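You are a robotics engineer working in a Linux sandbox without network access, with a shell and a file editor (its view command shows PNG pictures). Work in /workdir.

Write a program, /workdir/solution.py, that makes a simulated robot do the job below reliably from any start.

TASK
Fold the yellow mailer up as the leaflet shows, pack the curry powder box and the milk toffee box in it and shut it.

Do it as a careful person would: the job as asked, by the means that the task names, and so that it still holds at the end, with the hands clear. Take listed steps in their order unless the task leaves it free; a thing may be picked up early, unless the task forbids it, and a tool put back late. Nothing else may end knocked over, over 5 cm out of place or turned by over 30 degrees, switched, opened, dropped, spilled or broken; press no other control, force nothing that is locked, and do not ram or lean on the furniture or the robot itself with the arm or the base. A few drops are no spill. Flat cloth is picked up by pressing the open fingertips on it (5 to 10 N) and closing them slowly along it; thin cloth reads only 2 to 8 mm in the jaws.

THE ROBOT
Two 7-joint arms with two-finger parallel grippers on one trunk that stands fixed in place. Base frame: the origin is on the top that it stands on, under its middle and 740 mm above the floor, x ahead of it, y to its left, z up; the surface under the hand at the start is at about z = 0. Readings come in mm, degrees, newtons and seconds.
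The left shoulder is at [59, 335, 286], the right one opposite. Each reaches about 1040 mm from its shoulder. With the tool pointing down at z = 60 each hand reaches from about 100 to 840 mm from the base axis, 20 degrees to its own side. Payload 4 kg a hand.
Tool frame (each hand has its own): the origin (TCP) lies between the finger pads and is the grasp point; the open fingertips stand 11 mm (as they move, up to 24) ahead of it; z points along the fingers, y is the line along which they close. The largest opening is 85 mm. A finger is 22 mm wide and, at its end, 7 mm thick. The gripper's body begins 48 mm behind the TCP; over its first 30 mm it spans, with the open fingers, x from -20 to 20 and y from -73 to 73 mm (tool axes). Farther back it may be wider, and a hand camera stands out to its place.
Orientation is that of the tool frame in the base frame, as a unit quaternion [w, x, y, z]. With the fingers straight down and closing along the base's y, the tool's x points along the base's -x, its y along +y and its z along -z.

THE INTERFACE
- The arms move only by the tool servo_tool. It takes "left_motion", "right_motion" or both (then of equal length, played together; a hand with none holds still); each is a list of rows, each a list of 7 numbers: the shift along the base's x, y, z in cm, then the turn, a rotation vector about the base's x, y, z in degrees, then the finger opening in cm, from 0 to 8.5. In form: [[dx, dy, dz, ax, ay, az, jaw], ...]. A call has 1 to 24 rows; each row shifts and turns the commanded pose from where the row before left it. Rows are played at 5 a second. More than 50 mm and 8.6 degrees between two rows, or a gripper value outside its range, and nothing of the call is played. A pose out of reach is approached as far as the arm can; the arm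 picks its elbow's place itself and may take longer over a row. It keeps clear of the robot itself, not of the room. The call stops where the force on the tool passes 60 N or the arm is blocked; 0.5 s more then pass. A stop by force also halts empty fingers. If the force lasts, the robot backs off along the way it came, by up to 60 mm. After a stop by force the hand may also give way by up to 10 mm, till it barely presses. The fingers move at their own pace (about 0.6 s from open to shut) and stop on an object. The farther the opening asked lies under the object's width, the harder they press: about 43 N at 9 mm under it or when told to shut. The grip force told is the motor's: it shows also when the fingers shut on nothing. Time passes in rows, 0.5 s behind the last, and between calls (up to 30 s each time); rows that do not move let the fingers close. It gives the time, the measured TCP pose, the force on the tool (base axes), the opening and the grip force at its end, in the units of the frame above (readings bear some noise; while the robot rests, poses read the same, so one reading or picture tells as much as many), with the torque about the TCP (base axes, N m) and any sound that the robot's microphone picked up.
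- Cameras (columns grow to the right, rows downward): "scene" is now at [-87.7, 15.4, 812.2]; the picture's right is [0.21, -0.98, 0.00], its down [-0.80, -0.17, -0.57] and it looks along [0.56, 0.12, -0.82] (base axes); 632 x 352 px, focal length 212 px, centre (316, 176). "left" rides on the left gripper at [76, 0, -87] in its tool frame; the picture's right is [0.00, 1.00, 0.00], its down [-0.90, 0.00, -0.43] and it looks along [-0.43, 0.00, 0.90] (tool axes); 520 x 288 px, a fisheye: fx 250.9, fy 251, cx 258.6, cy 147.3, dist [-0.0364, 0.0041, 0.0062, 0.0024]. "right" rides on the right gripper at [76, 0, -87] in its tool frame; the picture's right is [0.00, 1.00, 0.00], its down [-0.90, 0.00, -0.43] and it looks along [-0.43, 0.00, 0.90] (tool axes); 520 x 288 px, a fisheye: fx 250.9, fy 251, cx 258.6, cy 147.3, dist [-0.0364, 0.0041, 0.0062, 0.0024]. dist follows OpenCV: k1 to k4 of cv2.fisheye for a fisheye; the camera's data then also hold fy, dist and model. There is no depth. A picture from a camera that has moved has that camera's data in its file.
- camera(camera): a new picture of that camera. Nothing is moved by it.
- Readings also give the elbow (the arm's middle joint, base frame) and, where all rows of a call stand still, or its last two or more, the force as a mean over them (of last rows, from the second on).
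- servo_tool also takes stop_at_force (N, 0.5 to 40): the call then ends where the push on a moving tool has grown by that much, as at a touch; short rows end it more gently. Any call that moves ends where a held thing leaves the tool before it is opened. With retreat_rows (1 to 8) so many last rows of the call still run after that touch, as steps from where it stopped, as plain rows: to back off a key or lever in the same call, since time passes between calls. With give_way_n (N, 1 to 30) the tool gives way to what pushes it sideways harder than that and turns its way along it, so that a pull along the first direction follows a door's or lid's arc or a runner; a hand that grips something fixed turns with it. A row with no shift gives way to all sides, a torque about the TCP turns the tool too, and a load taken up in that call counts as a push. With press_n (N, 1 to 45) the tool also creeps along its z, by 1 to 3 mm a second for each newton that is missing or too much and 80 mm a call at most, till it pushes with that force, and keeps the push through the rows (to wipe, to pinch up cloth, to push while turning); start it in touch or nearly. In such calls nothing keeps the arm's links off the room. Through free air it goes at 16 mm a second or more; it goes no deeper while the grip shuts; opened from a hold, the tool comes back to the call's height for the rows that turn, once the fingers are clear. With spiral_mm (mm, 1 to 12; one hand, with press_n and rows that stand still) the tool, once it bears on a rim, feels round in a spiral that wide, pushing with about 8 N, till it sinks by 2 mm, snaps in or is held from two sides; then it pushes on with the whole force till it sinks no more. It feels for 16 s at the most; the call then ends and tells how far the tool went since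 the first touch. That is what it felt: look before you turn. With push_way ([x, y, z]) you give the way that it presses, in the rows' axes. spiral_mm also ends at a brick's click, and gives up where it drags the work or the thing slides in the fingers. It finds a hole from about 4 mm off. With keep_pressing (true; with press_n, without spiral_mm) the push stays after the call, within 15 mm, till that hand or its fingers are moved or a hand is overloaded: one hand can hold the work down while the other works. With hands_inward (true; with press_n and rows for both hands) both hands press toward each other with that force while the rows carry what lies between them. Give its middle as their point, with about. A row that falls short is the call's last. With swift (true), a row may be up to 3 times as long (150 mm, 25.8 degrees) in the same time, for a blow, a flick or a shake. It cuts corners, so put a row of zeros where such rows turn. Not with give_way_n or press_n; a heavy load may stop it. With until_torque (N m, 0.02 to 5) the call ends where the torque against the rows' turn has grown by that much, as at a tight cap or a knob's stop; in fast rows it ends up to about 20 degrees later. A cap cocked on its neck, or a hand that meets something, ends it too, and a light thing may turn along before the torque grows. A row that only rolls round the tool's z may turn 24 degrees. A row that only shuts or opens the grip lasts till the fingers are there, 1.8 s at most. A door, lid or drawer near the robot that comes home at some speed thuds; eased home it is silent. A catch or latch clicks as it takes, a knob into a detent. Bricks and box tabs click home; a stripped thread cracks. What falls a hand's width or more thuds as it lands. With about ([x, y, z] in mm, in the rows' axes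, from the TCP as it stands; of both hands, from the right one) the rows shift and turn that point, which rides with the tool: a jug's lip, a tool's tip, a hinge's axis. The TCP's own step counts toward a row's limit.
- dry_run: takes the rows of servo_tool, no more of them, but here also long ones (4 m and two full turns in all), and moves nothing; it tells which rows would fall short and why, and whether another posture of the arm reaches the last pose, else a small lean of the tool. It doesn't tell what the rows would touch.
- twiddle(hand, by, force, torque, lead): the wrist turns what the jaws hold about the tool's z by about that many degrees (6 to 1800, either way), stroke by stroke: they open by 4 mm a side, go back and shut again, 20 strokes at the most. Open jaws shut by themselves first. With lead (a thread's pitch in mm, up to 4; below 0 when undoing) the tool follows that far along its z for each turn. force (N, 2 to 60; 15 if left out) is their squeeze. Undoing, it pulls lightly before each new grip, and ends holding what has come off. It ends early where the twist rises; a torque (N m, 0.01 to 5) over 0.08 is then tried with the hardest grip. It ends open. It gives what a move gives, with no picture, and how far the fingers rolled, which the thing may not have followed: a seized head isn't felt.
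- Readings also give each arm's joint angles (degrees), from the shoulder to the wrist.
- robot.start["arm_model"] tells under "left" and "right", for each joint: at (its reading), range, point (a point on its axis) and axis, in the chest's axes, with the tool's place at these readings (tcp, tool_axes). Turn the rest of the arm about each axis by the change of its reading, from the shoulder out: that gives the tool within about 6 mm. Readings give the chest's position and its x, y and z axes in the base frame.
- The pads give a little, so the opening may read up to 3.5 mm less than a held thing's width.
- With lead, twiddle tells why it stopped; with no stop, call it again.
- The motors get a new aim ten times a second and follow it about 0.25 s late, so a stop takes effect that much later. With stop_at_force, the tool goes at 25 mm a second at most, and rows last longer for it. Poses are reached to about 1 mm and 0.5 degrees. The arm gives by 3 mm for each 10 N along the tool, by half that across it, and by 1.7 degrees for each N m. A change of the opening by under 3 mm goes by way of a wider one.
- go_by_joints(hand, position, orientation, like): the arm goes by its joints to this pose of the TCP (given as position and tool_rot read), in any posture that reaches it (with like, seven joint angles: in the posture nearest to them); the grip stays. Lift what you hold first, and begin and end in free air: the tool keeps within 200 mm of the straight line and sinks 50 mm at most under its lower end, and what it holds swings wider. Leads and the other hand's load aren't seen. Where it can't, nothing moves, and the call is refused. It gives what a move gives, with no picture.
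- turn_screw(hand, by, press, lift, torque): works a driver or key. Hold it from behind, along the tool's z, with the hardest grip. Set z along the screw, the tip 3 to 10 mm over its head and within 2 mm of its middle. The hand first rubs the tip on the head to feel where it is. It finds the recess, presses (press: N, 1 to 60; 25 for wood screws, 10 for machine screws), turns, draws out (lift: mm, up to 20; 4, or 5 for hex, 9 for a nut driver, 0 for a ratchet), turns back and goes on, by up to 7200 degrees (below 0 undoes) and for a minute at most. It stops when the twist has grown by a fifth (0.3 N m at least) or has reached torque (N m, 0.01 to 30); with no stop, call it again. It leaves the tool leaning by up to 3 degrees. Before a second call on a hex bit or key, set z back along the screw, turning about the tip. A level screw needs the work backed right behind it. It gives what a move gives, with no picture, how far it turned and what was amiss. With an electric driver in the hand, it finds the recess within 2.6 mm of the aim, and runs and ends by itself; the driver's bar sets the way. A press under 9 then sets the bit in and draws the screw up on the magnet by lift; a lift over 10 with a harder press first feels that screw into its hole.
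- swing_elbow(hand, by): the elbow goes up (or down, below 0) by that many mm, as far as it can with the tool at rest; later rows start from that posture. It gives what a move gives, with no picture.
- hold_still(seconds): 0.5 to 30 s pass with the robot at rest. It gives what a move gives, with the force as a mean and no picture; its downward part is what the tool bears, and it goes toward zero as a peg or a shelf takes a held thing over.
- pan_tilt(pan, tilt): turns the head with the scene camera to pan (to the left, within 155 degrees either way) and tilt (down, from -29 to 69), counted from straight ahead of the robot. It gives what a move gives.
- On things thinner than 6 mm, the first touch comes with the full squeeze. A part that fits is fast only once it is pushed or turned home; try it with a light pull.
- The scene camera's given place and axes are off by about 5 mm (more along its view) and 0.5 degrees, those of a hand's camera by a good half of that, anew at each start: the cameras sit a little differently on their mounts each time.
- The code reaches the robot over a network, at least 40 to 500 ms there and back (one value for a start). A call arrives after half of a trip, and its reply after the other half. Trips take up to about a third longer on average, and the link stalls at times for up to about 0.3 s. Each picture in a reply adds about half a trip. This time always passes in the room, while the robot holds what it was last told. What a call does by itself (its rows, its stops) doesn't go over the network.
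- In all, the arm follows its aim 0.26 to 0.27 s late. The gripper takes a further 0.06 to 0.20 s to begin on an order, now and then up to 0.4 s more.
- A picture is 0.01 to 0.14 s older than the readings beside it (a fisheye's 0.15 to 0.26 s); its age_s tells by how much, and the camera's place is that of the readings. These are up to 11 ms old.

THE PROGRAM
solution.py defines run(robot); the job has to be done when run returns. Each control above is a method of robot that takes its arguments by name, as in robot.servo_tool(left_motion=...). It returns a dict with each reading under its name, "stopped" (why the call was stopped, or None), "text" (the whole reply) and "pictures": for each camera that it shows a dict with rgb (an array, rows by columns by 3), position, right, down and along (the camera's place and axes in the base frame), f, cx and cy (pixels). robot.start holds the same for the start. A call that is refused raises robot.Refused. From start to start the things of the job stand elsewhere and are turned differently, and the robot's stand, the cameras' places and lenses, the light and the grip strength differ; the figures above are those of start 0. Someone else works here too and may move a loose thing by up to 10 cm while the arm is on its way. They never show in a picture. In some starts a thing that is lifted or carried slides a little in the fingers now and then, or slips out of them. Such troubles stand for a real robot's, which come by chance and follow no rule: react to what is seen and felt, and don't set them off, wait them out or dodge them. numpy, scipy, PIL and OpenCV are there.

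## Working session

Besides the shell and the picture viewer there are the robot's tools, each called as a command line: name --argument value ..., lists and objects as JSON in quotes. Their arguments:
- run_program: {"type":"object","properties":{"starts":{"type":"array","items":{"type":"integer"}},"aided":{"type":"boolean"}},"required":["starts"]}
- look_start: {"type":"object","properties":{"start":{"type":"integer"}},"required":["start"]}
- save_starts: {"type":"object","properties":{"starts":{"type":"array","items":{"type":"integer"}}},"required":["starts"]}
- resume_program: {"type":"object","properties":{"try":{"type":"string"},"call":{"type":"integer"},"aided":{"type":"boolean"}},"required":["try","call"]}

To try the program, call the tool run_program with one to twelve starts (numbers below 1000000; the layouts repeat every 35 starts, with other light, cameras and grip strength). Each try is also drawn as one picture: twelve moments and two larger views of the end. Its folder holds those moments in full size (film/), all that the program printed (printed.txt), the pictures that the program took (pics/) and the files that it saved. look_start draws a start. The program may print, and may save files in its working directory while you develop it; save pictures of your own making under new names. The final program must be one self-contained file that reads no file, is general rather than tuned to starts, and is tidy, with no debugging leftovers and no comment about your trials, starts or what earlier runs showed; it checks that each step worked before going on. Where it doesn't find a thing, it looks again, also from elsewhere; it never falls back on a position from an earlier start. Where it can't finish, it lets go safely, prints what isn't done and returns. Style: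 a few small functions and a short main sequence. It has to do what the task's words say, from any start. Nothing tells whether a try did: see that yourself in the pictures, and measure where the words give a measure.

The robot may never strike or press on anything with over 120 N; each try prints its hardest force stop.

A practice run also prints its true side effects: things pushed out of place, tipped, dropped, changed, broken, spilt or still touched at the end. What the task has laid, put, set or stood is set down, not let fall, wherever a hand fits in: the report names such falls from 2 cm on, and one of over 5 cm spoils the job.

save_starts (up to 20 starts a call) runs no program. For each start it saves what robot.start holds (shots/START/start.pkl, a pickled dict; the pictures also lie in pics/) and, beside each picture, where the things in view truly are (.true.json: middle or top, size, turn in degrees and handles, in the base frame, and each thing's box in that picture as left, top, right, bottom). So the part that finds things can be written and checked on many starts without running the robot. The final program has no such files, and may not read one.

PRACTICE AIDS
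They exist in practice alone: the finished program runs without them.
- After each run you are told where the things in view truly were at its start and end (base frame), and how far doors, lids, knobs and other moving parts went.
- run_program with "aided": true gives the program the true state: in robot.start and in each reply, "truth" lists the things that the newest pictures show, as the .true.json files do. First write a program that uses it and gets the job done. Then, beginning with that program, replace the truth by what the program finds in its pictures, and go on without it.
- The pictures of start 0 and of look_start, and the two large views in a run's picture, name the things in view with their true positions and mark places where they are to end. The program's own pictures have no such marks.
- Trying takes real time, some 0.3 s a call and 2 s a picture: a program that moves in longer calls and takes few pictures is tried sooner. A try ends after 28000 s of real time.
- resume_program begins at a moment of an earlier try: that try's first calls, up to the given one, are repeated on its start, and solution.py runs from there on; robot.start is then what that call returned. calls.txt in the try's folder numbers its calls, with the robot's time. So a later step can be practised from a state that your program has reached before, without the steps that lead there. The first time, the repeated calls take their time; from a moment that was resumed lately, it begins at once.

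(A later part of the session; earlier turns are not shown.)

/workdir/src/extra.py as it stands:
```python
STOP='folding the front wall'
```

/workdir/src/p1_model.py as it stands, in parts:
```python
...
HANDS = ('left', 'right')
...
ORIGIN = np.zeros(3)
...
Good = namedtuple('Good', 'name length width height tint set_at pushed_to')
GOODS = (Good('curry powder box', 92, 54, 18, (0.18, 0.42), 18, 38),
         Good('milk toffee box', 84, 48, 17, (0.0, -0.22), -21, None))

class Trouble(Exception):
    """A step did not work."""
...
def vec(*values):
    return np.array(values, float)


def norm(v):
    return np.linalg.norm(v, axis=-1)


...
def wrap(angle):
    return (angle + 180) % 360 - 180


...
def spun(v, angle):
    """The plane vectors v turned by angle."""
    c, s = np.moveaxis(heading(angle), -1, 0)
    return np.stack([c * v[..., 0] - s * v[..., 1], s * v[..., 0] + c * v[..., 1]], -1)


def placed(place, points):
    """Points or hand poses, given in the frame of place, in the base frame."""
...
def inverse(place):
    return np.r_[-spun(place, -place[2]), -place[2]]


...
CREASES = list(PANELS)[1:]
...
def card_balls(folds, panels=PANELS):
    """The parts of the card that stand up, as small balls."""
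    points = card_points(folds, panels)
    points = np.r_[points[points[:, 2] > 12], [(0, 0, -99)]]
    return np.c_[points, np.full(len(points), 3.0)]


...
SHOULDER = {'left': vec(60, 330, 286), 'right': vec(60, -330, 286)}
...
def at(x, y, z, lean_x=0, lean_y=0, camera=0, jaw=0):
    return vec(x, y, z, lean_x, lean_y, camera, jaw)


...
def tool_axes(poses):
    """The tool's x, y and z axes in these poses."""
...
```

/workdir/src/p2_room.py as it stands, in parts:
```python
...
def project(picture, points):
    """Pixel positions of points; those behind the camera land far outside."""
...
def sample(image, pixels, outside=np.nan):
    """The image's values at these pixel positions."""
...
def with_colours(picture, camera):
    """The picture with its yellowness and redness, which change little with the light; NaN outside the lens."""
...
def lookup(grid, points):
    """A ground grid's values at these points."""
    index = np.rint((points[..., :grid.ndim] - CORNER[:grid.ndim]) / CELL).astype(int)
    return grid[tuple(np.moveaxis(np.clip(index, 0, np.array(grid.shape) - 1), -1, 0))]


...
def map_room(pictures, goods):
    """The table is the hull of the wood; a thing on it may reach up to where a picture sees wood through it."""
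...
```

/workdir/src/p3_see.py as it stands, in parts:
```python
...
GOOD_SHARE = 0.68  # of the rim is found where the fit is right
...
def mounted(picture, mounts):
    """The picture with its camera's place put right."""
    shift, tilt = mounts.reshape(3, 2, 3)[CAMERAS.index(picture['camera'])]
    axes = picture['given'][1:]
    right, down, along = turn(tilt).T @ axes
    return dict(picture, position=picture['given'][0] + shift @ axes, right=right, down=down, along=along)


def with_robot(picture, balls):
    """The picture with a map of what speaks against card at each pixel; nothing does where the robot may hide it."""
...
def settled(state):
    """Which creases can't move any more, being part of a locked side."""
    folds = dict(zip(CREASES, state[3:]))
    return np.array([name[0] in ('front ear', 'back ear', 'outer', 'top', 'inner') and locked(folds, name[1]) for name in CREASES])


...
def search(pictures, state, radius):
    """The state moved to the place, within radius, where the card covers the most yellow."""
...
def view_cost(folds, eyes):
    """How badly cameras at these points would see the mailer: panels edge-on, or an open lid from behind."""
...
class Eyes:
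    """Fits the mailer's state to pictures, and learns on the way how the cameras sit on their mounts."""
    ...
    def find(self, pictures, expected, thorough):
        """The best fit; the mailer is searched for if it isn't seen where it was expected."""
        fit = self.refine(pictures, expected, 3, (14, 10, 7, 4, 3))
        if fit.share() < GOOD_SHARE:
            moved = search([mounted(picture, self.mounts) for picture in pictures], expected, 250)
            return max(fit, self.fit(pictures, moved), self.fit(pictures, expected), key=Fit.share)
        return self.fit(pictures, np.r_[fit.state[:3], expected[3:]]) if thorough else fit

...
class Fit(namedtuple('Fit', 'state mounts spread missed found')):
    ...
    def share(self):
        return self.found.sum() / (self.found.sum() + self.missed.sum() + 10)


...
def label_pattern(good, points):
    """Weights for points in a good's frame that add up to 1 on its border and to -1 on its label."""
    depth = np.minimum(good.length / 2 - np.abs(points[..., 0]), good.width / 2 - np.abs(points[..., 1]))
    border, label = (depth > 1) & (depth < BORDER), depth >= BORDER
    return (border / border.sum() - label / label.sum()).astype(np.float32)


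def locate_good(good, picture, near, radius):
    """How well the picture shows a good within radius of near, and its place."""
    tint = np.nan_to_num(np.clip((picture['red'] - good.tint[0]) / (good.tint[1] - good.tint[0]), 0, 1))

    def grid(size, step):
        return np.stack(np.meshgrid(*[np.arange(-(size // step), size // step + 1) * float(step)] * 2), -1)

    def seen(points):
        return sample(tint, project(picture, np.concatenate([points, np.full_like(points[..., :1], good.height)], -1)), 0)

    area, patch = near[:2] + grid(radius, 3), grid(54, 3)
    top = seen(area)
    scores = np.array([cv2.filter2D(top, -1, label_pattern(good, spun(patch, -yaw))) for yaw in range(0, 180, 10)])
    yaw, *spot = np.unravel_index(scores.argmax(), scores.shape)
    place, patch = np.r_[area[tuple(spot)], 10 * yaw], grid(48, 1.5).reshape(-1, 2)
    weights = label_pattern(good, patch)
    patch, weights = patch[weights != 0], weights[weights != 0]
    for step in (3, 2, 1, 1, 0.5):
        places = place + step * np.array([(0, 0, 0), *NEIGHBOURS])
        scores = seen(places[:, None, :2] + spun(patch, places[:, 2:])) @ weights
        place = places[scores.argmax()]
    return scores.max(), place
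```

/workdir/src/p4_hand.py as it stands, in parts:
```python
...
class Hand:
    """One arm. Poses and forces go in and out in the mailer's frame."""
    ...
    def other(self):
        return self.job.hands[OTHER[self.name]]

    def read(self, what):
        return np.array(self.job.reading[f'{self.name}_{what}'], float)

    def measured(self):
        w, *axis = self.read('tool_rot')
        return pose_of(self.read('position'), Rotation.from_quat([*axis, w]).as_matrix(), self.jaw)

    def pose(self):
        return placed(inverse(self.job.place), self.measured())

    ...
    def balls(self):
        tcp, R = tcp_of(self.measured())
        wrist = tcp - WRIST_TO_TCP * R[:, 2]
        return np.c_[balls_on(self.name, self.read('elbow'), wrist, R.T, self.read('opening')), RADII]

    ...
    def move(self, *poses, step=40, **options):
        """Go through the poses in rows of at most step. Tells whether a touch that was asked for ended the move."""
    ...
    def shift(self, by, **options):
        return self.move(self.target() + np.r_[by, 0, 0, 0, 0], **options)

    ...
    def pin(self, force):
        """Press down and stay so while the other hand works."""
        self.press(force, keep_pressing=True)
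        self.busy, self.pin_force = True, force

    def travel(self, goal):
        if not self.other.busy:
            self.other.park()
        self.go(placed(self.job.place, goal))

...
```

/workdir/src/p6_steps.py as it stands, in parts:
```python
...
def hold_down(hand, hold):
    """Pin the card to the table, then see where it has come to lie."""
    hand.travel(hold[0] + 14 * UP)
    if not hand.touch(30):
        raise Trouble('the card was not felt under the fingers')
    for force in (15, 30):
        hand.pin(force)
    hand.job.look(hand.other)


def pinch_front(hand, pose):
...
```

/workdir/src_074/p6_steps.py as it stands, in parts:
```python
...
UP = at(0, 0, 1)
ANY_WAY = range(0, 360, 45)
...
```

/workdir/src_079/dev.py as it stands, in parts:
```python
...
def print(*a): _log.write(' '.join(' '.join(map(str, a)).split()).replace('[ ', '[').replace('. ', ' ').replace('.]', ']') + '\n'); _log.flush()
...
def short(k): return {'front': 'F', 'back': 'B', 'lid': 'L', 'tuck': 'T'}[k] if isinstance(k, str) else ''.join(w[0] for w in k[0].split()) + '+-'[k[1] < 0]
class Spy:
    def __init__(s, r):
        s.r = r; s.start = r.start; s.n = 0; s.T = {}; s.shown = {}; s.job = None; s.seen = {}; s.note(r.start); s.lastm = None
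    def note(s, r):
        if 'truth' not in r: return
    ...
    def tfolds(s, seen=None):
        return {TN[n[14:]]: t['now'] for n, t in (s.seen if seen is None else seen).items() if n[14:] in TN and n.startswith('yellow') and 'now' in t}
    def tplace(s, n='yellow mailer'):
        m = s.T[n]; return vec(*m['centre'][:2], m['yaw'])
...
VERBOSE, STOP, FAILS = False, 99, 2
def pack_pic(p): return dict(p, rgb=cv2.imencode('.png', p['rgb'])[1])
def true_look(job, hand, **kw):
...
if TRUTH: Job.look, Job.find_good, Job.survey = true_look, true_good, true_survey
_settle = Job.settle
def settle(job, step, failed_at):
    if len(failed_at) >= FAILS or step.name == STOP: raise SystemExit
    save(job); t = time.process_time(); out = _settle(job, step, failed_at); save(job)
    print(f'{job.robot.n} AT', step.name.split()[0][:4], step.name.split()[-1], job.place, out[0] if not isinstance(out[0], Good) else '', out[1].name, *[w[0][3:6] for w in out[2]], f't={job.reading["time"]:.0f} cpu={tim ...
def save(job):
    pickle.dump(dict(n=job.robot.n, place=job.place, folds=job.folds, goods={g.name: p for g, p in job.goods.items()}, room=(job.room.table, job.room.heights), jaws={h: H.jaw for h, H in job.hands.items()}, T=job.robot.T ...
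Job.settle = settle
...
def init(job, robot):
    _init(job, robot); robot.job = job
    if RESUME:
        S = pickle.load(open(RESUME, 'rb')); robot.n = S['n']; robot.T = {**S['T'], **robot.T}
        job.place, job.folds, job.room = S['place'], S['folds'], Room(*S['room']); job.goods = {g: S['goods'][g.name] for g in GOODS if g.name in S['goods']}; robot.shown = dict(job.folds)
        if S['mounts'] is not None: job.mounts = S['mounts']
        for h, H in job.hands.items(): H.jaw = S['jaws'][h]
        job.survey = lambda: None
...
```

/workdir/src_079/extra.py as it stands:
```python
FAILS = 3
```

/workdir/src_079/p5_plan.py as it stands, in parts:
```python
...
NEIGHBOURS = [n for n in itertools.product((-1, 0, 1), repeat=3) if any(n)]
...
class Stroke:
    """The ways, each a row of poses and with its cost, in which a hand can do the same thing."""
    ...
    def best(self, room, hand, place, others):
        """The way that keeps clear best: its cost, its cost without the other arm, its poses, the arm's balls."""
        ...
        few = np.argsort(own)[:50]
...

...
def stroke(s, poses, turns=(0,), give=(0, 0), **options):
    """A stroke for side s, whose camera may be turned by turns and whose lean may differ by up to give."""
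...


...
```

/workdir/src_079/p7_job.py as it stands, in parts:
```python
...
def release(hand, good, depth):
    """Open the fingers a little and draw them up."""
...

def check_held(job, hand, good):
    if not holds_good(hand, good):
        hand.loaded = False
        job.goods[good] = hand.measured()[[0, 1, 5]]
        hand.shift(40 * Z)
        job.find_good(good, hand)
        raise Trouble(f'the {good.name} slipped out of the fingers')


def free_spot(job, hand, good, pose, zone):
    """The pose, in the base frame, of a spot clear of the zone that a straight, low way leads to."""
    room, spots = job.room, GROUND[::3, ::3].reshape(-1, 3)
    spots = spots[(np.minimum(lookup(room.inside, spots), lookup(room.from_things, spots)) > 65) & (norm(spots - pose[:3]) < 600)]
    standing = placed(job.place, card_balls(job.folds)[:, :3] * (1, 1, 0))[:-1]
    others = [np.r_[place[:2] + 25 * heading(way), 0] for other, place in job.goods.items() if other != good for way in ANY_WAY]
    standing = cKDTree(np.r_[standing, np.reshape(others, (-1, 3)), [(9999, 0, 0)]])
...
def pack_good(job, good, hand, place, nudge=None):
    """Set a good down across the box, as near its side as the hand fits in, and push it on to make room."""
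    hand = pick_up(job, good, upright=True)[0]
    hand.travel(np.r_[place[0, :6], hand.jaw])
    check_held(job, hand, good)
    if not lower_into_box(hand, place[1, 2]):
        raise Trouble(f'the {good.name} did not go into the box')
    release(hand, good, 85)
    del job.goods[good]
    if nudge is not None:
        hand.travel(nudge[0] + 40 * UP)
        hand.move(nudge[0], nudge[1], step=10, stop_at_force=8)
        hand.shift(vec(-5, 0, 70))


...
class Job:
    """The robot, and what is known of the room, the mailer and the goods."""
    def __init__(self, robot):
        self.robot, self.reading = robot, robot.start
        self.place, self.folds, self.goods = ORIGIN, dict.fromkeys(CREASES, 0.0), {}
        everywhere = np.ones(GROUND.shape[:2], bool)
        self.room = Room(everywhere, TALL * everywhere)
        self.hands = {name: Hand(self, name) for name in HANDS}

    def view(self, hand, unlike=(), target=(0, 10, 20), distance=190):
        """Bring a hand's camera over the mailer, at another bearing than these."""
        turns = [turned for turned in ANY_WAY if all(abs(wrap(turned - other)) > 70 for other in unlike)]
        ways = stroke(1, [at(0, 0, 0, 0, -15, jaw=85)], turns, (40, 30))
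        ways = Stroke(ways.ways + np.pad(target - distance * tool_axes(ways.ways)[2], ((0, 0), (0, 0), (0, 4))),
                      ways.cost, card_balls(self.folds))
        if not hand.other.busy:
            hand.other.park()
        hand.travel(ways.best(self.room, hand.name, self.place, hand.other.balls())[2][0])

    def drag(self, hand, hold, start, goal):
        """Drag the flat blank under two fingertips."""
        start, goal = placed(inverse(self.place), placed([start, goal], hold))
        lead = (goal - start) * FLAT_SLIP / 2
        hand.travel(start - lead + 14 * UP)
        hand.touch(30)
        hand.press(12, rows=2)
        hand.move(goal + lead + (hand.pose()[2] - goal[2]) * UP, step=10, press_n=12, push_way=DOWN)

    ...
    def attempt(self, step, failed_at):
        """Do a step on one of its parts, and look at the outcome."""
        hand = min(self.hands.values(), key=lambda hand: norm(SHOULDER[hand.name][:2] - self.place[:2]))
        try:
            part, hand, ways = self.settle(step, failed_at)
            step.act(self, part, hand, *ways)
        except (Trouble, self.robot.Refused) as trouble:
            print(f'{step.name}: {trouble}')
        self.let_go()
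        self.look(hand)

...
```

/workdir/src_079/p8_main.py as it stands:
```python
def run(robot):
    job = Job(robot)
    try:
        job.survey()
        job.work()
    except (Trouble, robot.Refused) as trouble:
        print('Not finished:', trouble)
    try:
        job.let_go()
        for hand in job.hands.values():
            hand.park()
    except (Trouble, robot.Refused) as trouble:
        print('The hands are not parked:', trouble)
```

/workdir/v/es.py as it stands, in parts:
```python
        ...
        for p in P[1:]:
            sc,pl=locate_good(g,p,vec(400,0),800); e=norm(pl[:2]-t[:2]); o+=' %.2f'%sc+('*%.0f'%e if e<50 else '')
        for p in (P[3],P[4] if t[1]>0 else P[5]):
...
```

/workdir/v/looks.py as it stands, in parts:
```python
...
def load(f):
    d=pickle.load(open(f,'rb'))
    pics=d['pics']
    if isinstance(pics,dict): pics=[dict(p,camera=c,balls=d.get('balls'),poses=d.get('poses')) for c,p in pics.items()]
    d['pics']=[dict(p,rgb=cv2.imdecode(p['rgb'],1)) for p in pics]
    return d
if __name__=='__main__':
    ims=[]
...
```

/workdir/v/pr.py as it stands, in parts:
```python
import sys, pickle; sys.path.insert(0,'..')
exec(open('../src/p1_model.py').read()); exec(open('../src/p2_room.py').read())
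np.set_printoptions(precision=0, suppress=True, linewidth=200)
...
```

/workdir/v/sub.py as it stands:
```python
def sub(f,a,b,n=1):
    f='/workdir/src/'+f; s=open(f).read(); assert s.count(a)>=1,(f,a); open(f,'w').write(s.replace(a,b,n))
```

View /workdir/v/a.png

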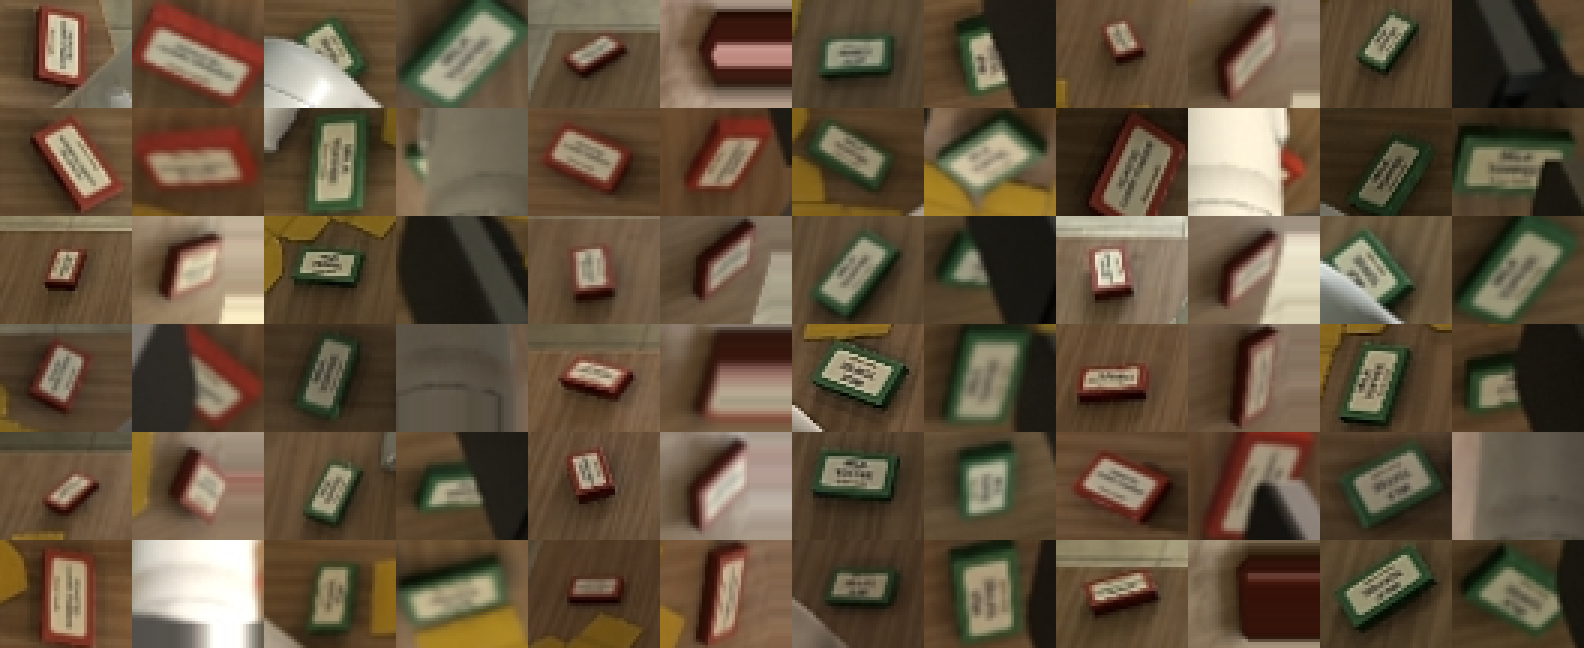

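```bash
cd /workdir/v; python - <<'E'
from sub import sub
f='p3_see.py'
s=open('/workdir/src/p3_see.py').read(); s=s[:s.index('def locate_good')]
s+='''def locate_good(good, picture, near, radius):
    """How well the picture shows a good within radius of near, by colour and by brightness, and its place."""
    tint = np.clip((picture['red'] - good.tint[0]) / (good.tint[1] - good.tint[0]), 0, 1)
    cues = np.dstack([np.nan_to_num(tint), -np.log(np.nan_to_num(picture['bright'], nan=200) + 20)])

    def grid(size, step):
        return np.stack(np.meshgrid(*[np.arange(-(size // step), size // step + 1) * float(step)] * 2), -1)

    def seen(points):
        return sample(cues, project(picture, np.concatenate([points, np.full_like(points[..., :1], good.height)], -1)), 0)

    def score(contrasts):
        return np.sqrt(np.clip(contrasts, 0, (1, 0.6)).prod(-1))

    area, patch = near[:2] + grid(radius, 3), grid(54, 3)
    top = seen(area)
    scores = np.array([score(cv2.filter2D(top, -1, label_pattern(good, spun(patch, -yaw)))) for yaw in range(0, 180, 10)])
    yaw, *spot = np.unravel_index(scores.argmax(), scores.shape)
    place, patch = np.r_[area[tuple(spot)], 10 * yaw], grid(48, 1.5).reshape(-1, 2)
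    weights = label_pattern(good, patch)
    for step in (3, 2, 1, 1, 0.5):
        places = place + step * np.array([(0, 0, 0), *NEIGHBOURS])
        scores = score(weights @ seen(places[:, None, :2] + spun(patch, places[:, 2:])))
        place = places[scores.argmax()]
    return scores.max(), place
'''
open('/workdir/src/p3_see.py','w').write(s)
sub('p1_model.py',"(0.18, 0.42)","(0.14, 0.36)"); sub('p1_model.py',"(0.0, -0.22)","(0.03, -0.15)")
s=open('es.py').read()
s=s.replace("o+=' %.2f'%sc+('*%.0f'%e if e<50 else '')","o+=' %.2f'%sc+('*%.0f'%e if e<50 else '(%.0f,%.0f)'%tuple(pl[:2]) if sc>.25 else '')")
open('es.py','w').write(s)
E
cd ..; ./b.sh True; cd v; python es.py; python eg.py | head -1 | tr '|' '\n' | awk '{print $4}' | sort | head -3
```

```text
080_start1 | c 0.53*4 0.06 0.61*10 0.02 0.64*2 | m 0.29(-6,67) 0.27(8,-75) 0.35*3 0.57*4 0.16
080_start10 | c 0.06 0.47*16 0.46*13 0.12 0.17 | m 0.46*6 0.48*6 0.51*4 0.45*2 0.30(310,-370)
080_start11 | c 0.53*15 0.40*26 0.38*26 0.44*25 0.12 | m 0.62*13 0.45*18 0.46*17 0.18 0.31(316,-360)
080_start13 | c 0.61*9 0.27(263,-234) 0.61*10 0.08 0.55*3 | m 0.24 0.62*9 0.65*8 0.10 0.04
080_start15 | c 0.67*6 0.61*11 0.59*8 0.61*9 0.09 | m 0.47*9 0.38(931,-287) 0.52*12 0.25(845,-34) 0.46*16
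080_start18 | c 0.70*15 0.12 0.71*15 0.11 0.23*10 | m 0.27(28,54) 0.35*14 0.62*20 0.56*7 0.10
080_start2 | c 0.60*7 0.44*14 0.47*3 0.40*31 0.13 | m 0.62*8 0.50*6 0.53*3 0.18 0.28(306,-362)
080_start22 | c 0.09 0.38*10 0.38*14 0.45*28 0.10 | m 0.26(420,-308) 0.54*6 0.56*7 0.25*11 0.30(326,-362)
080_start31 | c 0.07 0.32*30 0.33*21 0.43*29 0.12 | m 0.26(64,63) 0.44(-359,249) 0.39*16 0.63*2 0.31(309,-367)
080_start32 | c 0.47*4 0.33(242,-294) 0.54*10 0.11 0.32*7 | m 0.58*6 0.55*6 0.56*4 0.17 0.15
080_start5 | c 0.14 0.48*9 0.50*11 0.24*34 0.18 | m 0.27(620,-413) 0.56*1 0.61*3 0.58*7 0.34(317,-370)
080_start7 | c 0.16 0.55*28 0.54*18 0.46*12 0.14 | m 0.23 0.60*16 0.62*11 0.36*22 0.30(588,-424)
074_start3 | c 0.55*23 0.46*25 0.46*32 0.32*4 0.22 | m 0.60*10 0.46(340,-359) 0.45*13 0.39*1 0.29(454,-260)
077_start12 | c 0.12 0.48*18 0.48*20 0.40*29 0.12 | m 0.49*10 0.61*12 0.62*11 0.53*11 0.32(322,-366)
079_start19 | c 0.21 0.58*2 0.62*3 0.51*3 0.23 | m 0.58*4 0.31(946,-102) 0.61*4 0.34(961,234) 0.36(901,87)
079_start24 | c 0.64*4 0.27(20,-120) 0.63*3 0.10 0.11 | m 0.27*49 0.36*7 0.43*8 0.44*13 0.16
079_start25 | c 0.61*17 0.48*12 0.47*6 0.48*13 0.22 | m 0.20 0.37(332,-338) 0.50*9 0.60*4 0.33(324,-370)
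079_start4 | c 0.09 0.49*24 0.50*1 0.10 0.17 | m 0.27(634,-419) 0.58*9 0.61*7 0.57*3 0.31(326,-366)

0.68
0.68
```

```bash
cd /workdir/v; python - <<'E'
from sub import sub
f='p7_job.py'
s=open('/workdir/src/p7_job.py').read()
a=s.index("    def view(self"); b=s.index("    def drag(self")
s=s[:a]+'''    def picture(self, camera):
        taken = with_colours(self.robot.camera(camera=camera)['pictures'][camera], camera)
        return with_robot(mounted(taken, self.eyes.mounts), np.concatenate([hand.balls() for hand in self.hands.values()]))

    def look_round(self):
        pictures = []
        for pan in (-55, 55, 0):
            self.robot.pan_tilt(pan=pan, tilt=58)
            pictures.append(self.picture('scene'))
        return pictures + [self.picture(hand) for hand in HANDS]

    def nearest_hand(self):
        return min(self.hands.values(), key=lambda hand: norm(SHOULDER[hand.name][:2] - self.place[:2]))

    def survey(self):
        """Map the room and find the mailer and the goods."""
        pictures = [self.picture('scene')]
        self.park()
        pictures += self.look_round()
        self.room, self.place = map_room(pictures, []), search(pictures, np.zeros(3 + len(CREASES)), 2000)[:3]
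        self.look(self.nearest_hand())
        pictures = [mounted(picture, self.eyes.mounts) for picture in pictures]
        self.goods = {good: self.hunt(good, pictures) for good in GOODS}
        self.room = map_room(pictures, self.goods.values())

    def hunt(self, good, pictures):
        """Find a good anywhere on the table; if the pictures don't show it, look again with the arms elsewhere."""
        bearings = []
        for hand in (None, *self.hands.values(), *self.hands.values()):
            if hand:
                self.view(hand, bearings, 260)
                bearings.append(hand.pose()[5])
                pictures = self.look_round()
            scores, places = map(np.array, zip(*(locate_good(good, picture, vec(400, 0), 800) for picture in pictures)))
            scores *= lookup(self.room.inside, places) > -20
            votes = (norm(places[:, None, :2] - places[:, :2]) < 50) @ scores ** 2 + scores / 100
            if votes.max() > 0.25:
                return places[votes.argmax()]
        raise Trouble(f'the {good.name} was not found')

    def find_good(self, good, hand):
        """Look for a good with a hand's camera, else all round. Gives how far it is from where it was thought to be."""
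        expected = self.goods[good]
        score, self.goods[good] = locate_good(good, self.picture(hand.name), expected, 250)
        if score > 0.5:
            return norm(self.goods[good][:2] - expected[:2])
        self.park()
        self.goods[good] = self.hunt(good, self.look_round())
        return np.inf

    def view(self, hand, unlike=(), distance=190):
        """Bring a hand's camera over the mailer, if possible at another bearing than these."""
        ways = stroke(1, [at(0, 0, 0, 0, -15, jaw=85)], ANY_WAY, (40, 30))
        x, _, z = tool_axes(ways.ways[:, 0])
        poses = ways.ways[:, 0] + np.pad(vec(0, 10, 20) - distance * z, ((0, 0), (0, 4)))
        cost = ways.cost + view_cost(self.folds, poses[:, :3] + 76 * x - 98 * z)
        cost += sum(4 * np.maximum(0, 110 - np.abs(wrap(poses[:, 5] - other))) for other in unlike)
        if not hand.other.busy:
            hand.other.park()
        views = Stroke(poses[:, None], cost, card_balls(self.folds))
        hand.travel(views.best(self.room, hand.name, self.place, hand.other.balls())[2][0])

    def look(self, hand):
        """See where the mailer lies and how it is folded. Doubts and surprises call for more views."""
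        expected, pictures, bearings = np.r_[self.place, list(self.folds.values())], [], []
        for count in range(1, 6):
            self.view(hand, bearings)
            bearings.append(hand.pose()[5])
            pictures += [self.picture(camera) for camera in (hand.name, 'scene') if camera != 'scene' or count in (1, 4)]
            if count < 3 and hand.name not in self.eyes.tried and not hand.other.busy:
                continue
            fit = self.eyes.find(pictures, expected, thorough=not hand.other.busy)
            surprise = np.abs(fit.state - expected)[3:].max() > 20
            if fit.share() > GOOD_SHARE - 0.04 * (count - 1) and not (surprise and count == 1):
                break
            if fit.share() > 0.4:
                self.place = fit.state[:3]
        else:
            raise Trouble('the mailer was not recognised')
        self.eyes.learn(fit)
        self.eyes.tried |= {hand.name} if count >= 3 else set()
        self.place, self.folds = fit.state[:3], dict(zip(CREASES, fit.state[3:]))
        return norm(fit.state[:2] - expected[:2]) + 2 * abs(fit.state[2] - expected[2])

    def park(self):
        for hand in self.hands.values():
            hand.park()

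'''+s[b:]
open('/workdir/src/p7_job.py','w').write(s)
sub(f,"""        self.hands = {name: Hand(self, name) for name in HANDS}
""","""        self.hands, self.eyes = {name: Hand(self, name) for name in HANDS}, Eyes()
""")
sub(f,"""        hand = min(self.hands.values(), key=lambda hand: norm(SHOULDER[hand.name][:2] - self.place[:2]))
        try:
            part, hand, ways = self.settle(step, failed_at)
""","""        hand = self.nearest_hand()
        try:
            part, hand, ways = self.settle(step, failed_at)
            if hand.name not in self.eyes.tried:
                self.look(hand)
""")
sub(f,"""    release(hand, good, 85)
    del job.goods[good]
    if nudge is not None:
        hand.travel(nudge[0] + 40 * UP)
        hand.move(nudge[0], nudge[1], step=10, stop_at_force=8)
        hand.shift(vec(-5, 0, 70))
""","""    job.goods[good] = hand.measured()[[0, 1, 5]]
    release(hand, good, 85)
    if nudge is not None:
        hand.travel(nudge[0] + 40 * UP)
        hand.move(nudge[0], nudge[1], step=10, stop_at_force=8)
        hand.shift(vec(-5, 0, 70))
    job.view(hand)
    job.find_good(good, hand)
    if (np.abs(placed(inverse(job.place), job.goods[good])[:2]) > (65, 20)).any():
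        raise Trouble(f'the {good.name} is not in the box')
    del job.goods[good]
""")
sub('p8_main.py',"""        for hand in job.hands.values():
            hand.park()
""","""        job.park()
""")
sub('p6_steps.py',"""        hand.pin(force)
    hand.job.look(hand.other)
""","""        hand.pin(force)
    if hand.job.look(hand.other) > 40:
        raise Trouble('the mailer has moved')
""")
# dev
f='dev.py'
s=open('/workdir/src/dev.py').read()
a=s.index("def pack_pic"); b=s.index("_settle = Job.settle")
s=s[:a]+'''def pack_pic(p): return {k: v for k, v in dict(p, rgb=cv2.imencode('.png', p['rgb'])[1], **dict(zip(('position', 'right', 'down', 'along'), p['given']))).items() if k not in ('red', 'yellow', 'bright', 'chroma', 'open_chroma', 'hidden', 'against')}
_picture, _look, _find, _survey, _learn = Job.picture, Job.look, Job.find_good, Job.survey, Eyes.learn
def picture(job, camera):
    p = _picture(job, camera); spy = job.robot; spy.looked.update(spy.seen)
    spy.pics.append(dict(pack_pic(p), balls={h: H.balls() for h, H in job.hands.items()}, poses={h: H.measured() for h, H in job.hands.items()})); return p
def learn(eyes, fit): eyes.last = fit; _learn(eyes, fit)
def look(job, hand):
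    spy = job.robot; spy.pics, spy.looked = [], {}; before = dict(place=job.place, folds=dict(job.folds)); t = time.process_time(); aided = 'yellow mailer' in spy.T
    try: out = _look(job, hand)
    finally: pickle.dump(dict(before, pics=spy.pics, tplace=spy.tplace() if aided else job.place, tfolds=spy.tfolds(spy.looked) if aided else job.folds, tilt=spy.T['yellow mailer']['tilt'] if aided else 0), open(f'look{spy.n:04d}.pkl', 'wb'))
    tf = spy.tfolds(spy.looked); e = placed(inverse(job.place), spy.tplace() * (1, 1, 0)) + (0, 0, wrap(spy.tplace()[2] - job.place[2])) if aided else ORIGIN; spy.lastm = np.r_[e, 0]
    wrong = ' '.join(f'!{short(k)}={v:.0f}' for (k, u), fixed in zip(job.folds.items(), settled(job.eyes.last.state)) for v in [tf.get(k, u)] if abs(v - u) > (5 if isinstance(k, str) else 15 if fixed else 10))
    print(spy.n, 'LOOK', job.place, ' '.join(f'{short(k)}={v:.0f}' for k, v in job.folds.items() if abs(v) > 5), '| v%d s%.2f %ds e(%.1f,%.1f,%.1f)' % (sum(p['camera'] != 'scene' for p in spy.pics), job.eyes.last.share(), time.process_time() - t, *e), wrong, '!PLACE' * int(norm(e[:2]) > 3 or abs(e[2]) > 1.5))
    return out
def find_good(job, good, hand):
    spy = job.robot; spy.pics = []; d = _find(job, good, hand); t = spy.tplace(good.name) if good.name in spy.T else job.goods[good]
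    pickle.dump(dict(pics={hand.name: spy.pics[0]}, good=good.name, tplace=t), open(f'good{spy.n:03d}.pkl', 'wb'))
    print(spy.n, 'GOOD', good.name[:5], job.goods[good], 'M', placed(inverse(job.place), job.goods[good])[:2], 'moved %.0f' % d, 'e(%.1f,%.1f)' % tuple(placed(inverse(t), job.goods[good])[:2])); return d
def survey(job):
    _survey(job); print('SURVEY', job.place, *job.goods.values(), *[job.robot.tplace(g.name) for g in GOODS if g.name in job.robot.T])
Job.picture, Job.look, Job.find_good, Job.survey, Eyes.learn = picture, look, find_good, survey, learn
'''+s[b:]
s=s.replace("s.lastm = None\n","s.lastm = None; s.pics = []; s.looked = {}\n",1).replace("mounts=getattr(job, 'mounts', None))","mounts=(job.eyes.mounts, job.eyes.certainty, job.eyes.tried))").replace("job.mounts = S['mounts']","job.eyes.mounts, job.eyes.certainty, job.eyes.tried = S['mounts']")
open('/workdir/src/dev.py','w').write(s)
s=open('looks.py').read().replace("    return d\n","    d['pics'].sort(key=lambda p:p['camera']!='scene')\n    return d\n"); open('looks.py','w').write(s)
E
cd ..; echo "FAILS=3" > src/extra.py; ./b.sh False; cd v; (python ev.py 079_start4 074_start3 q > e1.txt & python ev.py 074_start25 079_start24 q > e2.txt; wait); cat e1.txt e2.txt
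```

```text
56 lT 2.3 -1.7 0.3 s0.92 1.2s
70 lT 2.2 -2.2 -0.2 s0.90 2.8s
86 lh 2.7 -1.9 -0.3 s0.82 0.1s
127 lT 2.3 -1.4 -0.3 s0.87 3.9s
141 lT 1.8 -2.1 0.6 s0.88 5.2s
157 lh 1.7 -1.9 0.7 s0.91 0.1s
212 lT 1.6 -2.2 -0.3 s0.87 5.4s
242 lh 1.6 -2.3 0.3 s0.81 0.1s
265 lT 1.8 -1.9 0.3 s0.82 4.2s
338 lT 1.4 -2.1 0.1 s0.87 2.5s
355 lh 0.9 -1.8 0.1 s0.51 14.4s
377 lT 1.9 -1.6 0.0 s0.81 9.5s
414 lT 1.5 -1.2 0.4 s0.86 8.3s F:80>71(90,0) fe+:84>-1(91,1) fe-:71>-1(-42,2)
428 lT 2.6 -1.2 0.0 s0.89 1.9s F:89>72(71,0) fe+:84>-0(-1,2) fe-:71>-1(-1,2)
444 lh 1.7 -1.0 0.2 s0.50 20.5s fe+:84>98(-0,2) fe-:71>-1(-1,6)
480 lh 1.2 -0.7 0.3 s0.50 22.4s be+:89>78(90,2)
552 lh 2.6 -1.5 -0.1 s0.62 19.6s B:91>74(88,2) L:-10>15(4,3) be+:89>78(90,2) w+:-0>9(0,3) fe-:71>18(68,6) be-:90>78(90,6) w-:-1>66(-0,6)
628 lh 1.6 -1.5 -0.1 s0.69 18.0s w-:-1>42(-0,6)
650 lT 2.0 -1.1 -0.4 s0.85 3.8s fe+:89>78(78,6)
664 lT 1.9 -1.3 -0.1 s0.86 3.2s fe+:89>78(78,6)
680 lh 2.3 -1.8 0.3 s0.75 11.5s fe-:70>24(69,6) w-:-1>48(-0,6)
702 lT 2.3 -1.2 -0.2 s0.85 3.1s fe+:88>72(72,6)
079_start4 31 rms [ 1.9  1.6  0.3  3.6  3.2  4.6  2.6 22.1  3.2  2.5  0.6  0.   0.9 25.7  2.5 16.9  1.   0.   1.2] 
 mounts [  2.5  -0.9 -15.6  -0.2   0.3  -0.3   1.4   1.7   2.5  -0.   -0.2  -0.1   1.1   1.3  -1.9  -0.    0.2   0.3]
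27 lh 2.5 -1.3 0.2 s0.84 0.1s
65 lT 2.8 -1.6 -0.1 s0.85 2.4s
372 lh -0.4 0.2 -0.7 s0.82 10.1s F:90>86(89,1)
471 lh -0.5 -0.2 -0.2 s0.79 11.2s fe+:88>17(89,4) w+:-0>108(31,6)
685 lh 0.5 -0.7 -0.4 s0.63 3.9s
705 lT 1.1 -1.5 0.0 s0.67 2.1s
074_start3 35 rms [ 0.9  1.   0.3  1.2  0.7  1.3  1.5 12.   1.3 18.4  0.2  0.   0.4  1.3  0.6  1.1  0.7  0.   0.8] 
 mounts [ 3.6 -7.4 -6.9 -0.  -0.4  0.1 -2.1 -1.4  2.5 -0.1 -0.2  0.1 -2.5  0.2 -3.  -0.1  0.  -0. ]
312 lh -1.6 -0.2 0.2 s0.59 9.1s
537 lT -1.0 -0.7 -0.3 s0.83 3.5s w-:-14>29(-13,5)
553 rT -0.4 -0.2 -0.1 s0.83 10.4s F:90>85(88,0) fe-:85>4(85,3)
563 lh -1.1 1.0 0.0 s0.77 0.1s F:90>85(85,0)
756 lT -0.3 -0.2 0.1 s0.62 6.9s
791 lT -0.9 -0.4 0.2 s0.62 7.6s w+:98>86(88,1)
803 lT -0.9 0.6 0.2 s0.66 7.9s
815 lh -1.2 0.2 0.1 s0.57 9.5s
847 lh -2.1 0.1 -0.2 s0.73 6.8s F:90>85(90,1)
894 lT 2.7 -1.5 -0.3 s0.86 6.2s F:91>95(90,6)
915 lT 1.0 -1.3 0.8 s0.86 5.8s F:91>96(89,6)
923 lT 0.6 -0.4 0.3 s0.78 8.1s w+:98>88(91,2) w-:98>108(106,6)
074_start25 48 rms [ 1.2  0.6  0.3  1.8  0.6  1.1  1.3  1.2  1.2  3.   0.5  0.   0.7 11.7  0.9  6.5  0.5  0.   0.7] 
 mounts [  2.7   0.5 -11.2  -0.7  -0.1  -0.   -0.7   0.8  -1.5   0.1   0.1  -0.1   0.9   1.5  -6.1  -0.    0.1   0.2]
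079_start24 10 rms [0.4 1.4 0.2 1.1 0.7 0.7 0.3 0.9 1.  0.8 0.8 0.  0.7 0.9 1.2 0.2 1.1 0.  1.7] 
 mounts [ 0.   0.4 -6.4  0.4 -0.1 -0.   2.1  1.7 -1.3 -0.1  0.3 -0.3 -3.7  0.4 -9.9 -0.  -0.3  0.2]
```

```bash
cd /workdir; ls; wc -l src/*.py; cat b.sh; cat src/extra.py
```

```text
b.sh
drag.py
geo.py
last.sh
lg.sh
lib0.py
lib1.py
lib2.py
mk.sh
mont.py
off.py
pics
run.txt
run2.txt
runs
shots
shots.sh
sm.sh
solution.py
src
src_074
src_079
start0
steps.py
v
vis.py
   96 src/dev.py
    1 src/extra.py
  289 src/p1_model.py
  100 src/p2_room.py
  309 src/p3_see.py
  235 src/p4_hand.py
  183 src/p5_plan.py
  376 src/p6_steps.py
  366 src/p7_job.py
   14 src/p8_main.py
   22 src/survey.py
 1991 total
# usage: b.sh TRUTH [resume state file]
cd /workdir; R=None; [ -n "$2" ] && R="'/workdir/$2'"
cat src/p[0-9]*.py > solution.py; echo "TRUTH, RESUME = $1, $R" >> solution.py; cat src/dev.py >> solution.py; [ -f src/extra.py ] && cat src/extra.py >> solution.py
python -m pyflakes solution.py 2>/dev/null | head; (cd v; python -c "import sys; sys.path.insert(0,'..'); import solution")
FAILS=3
```

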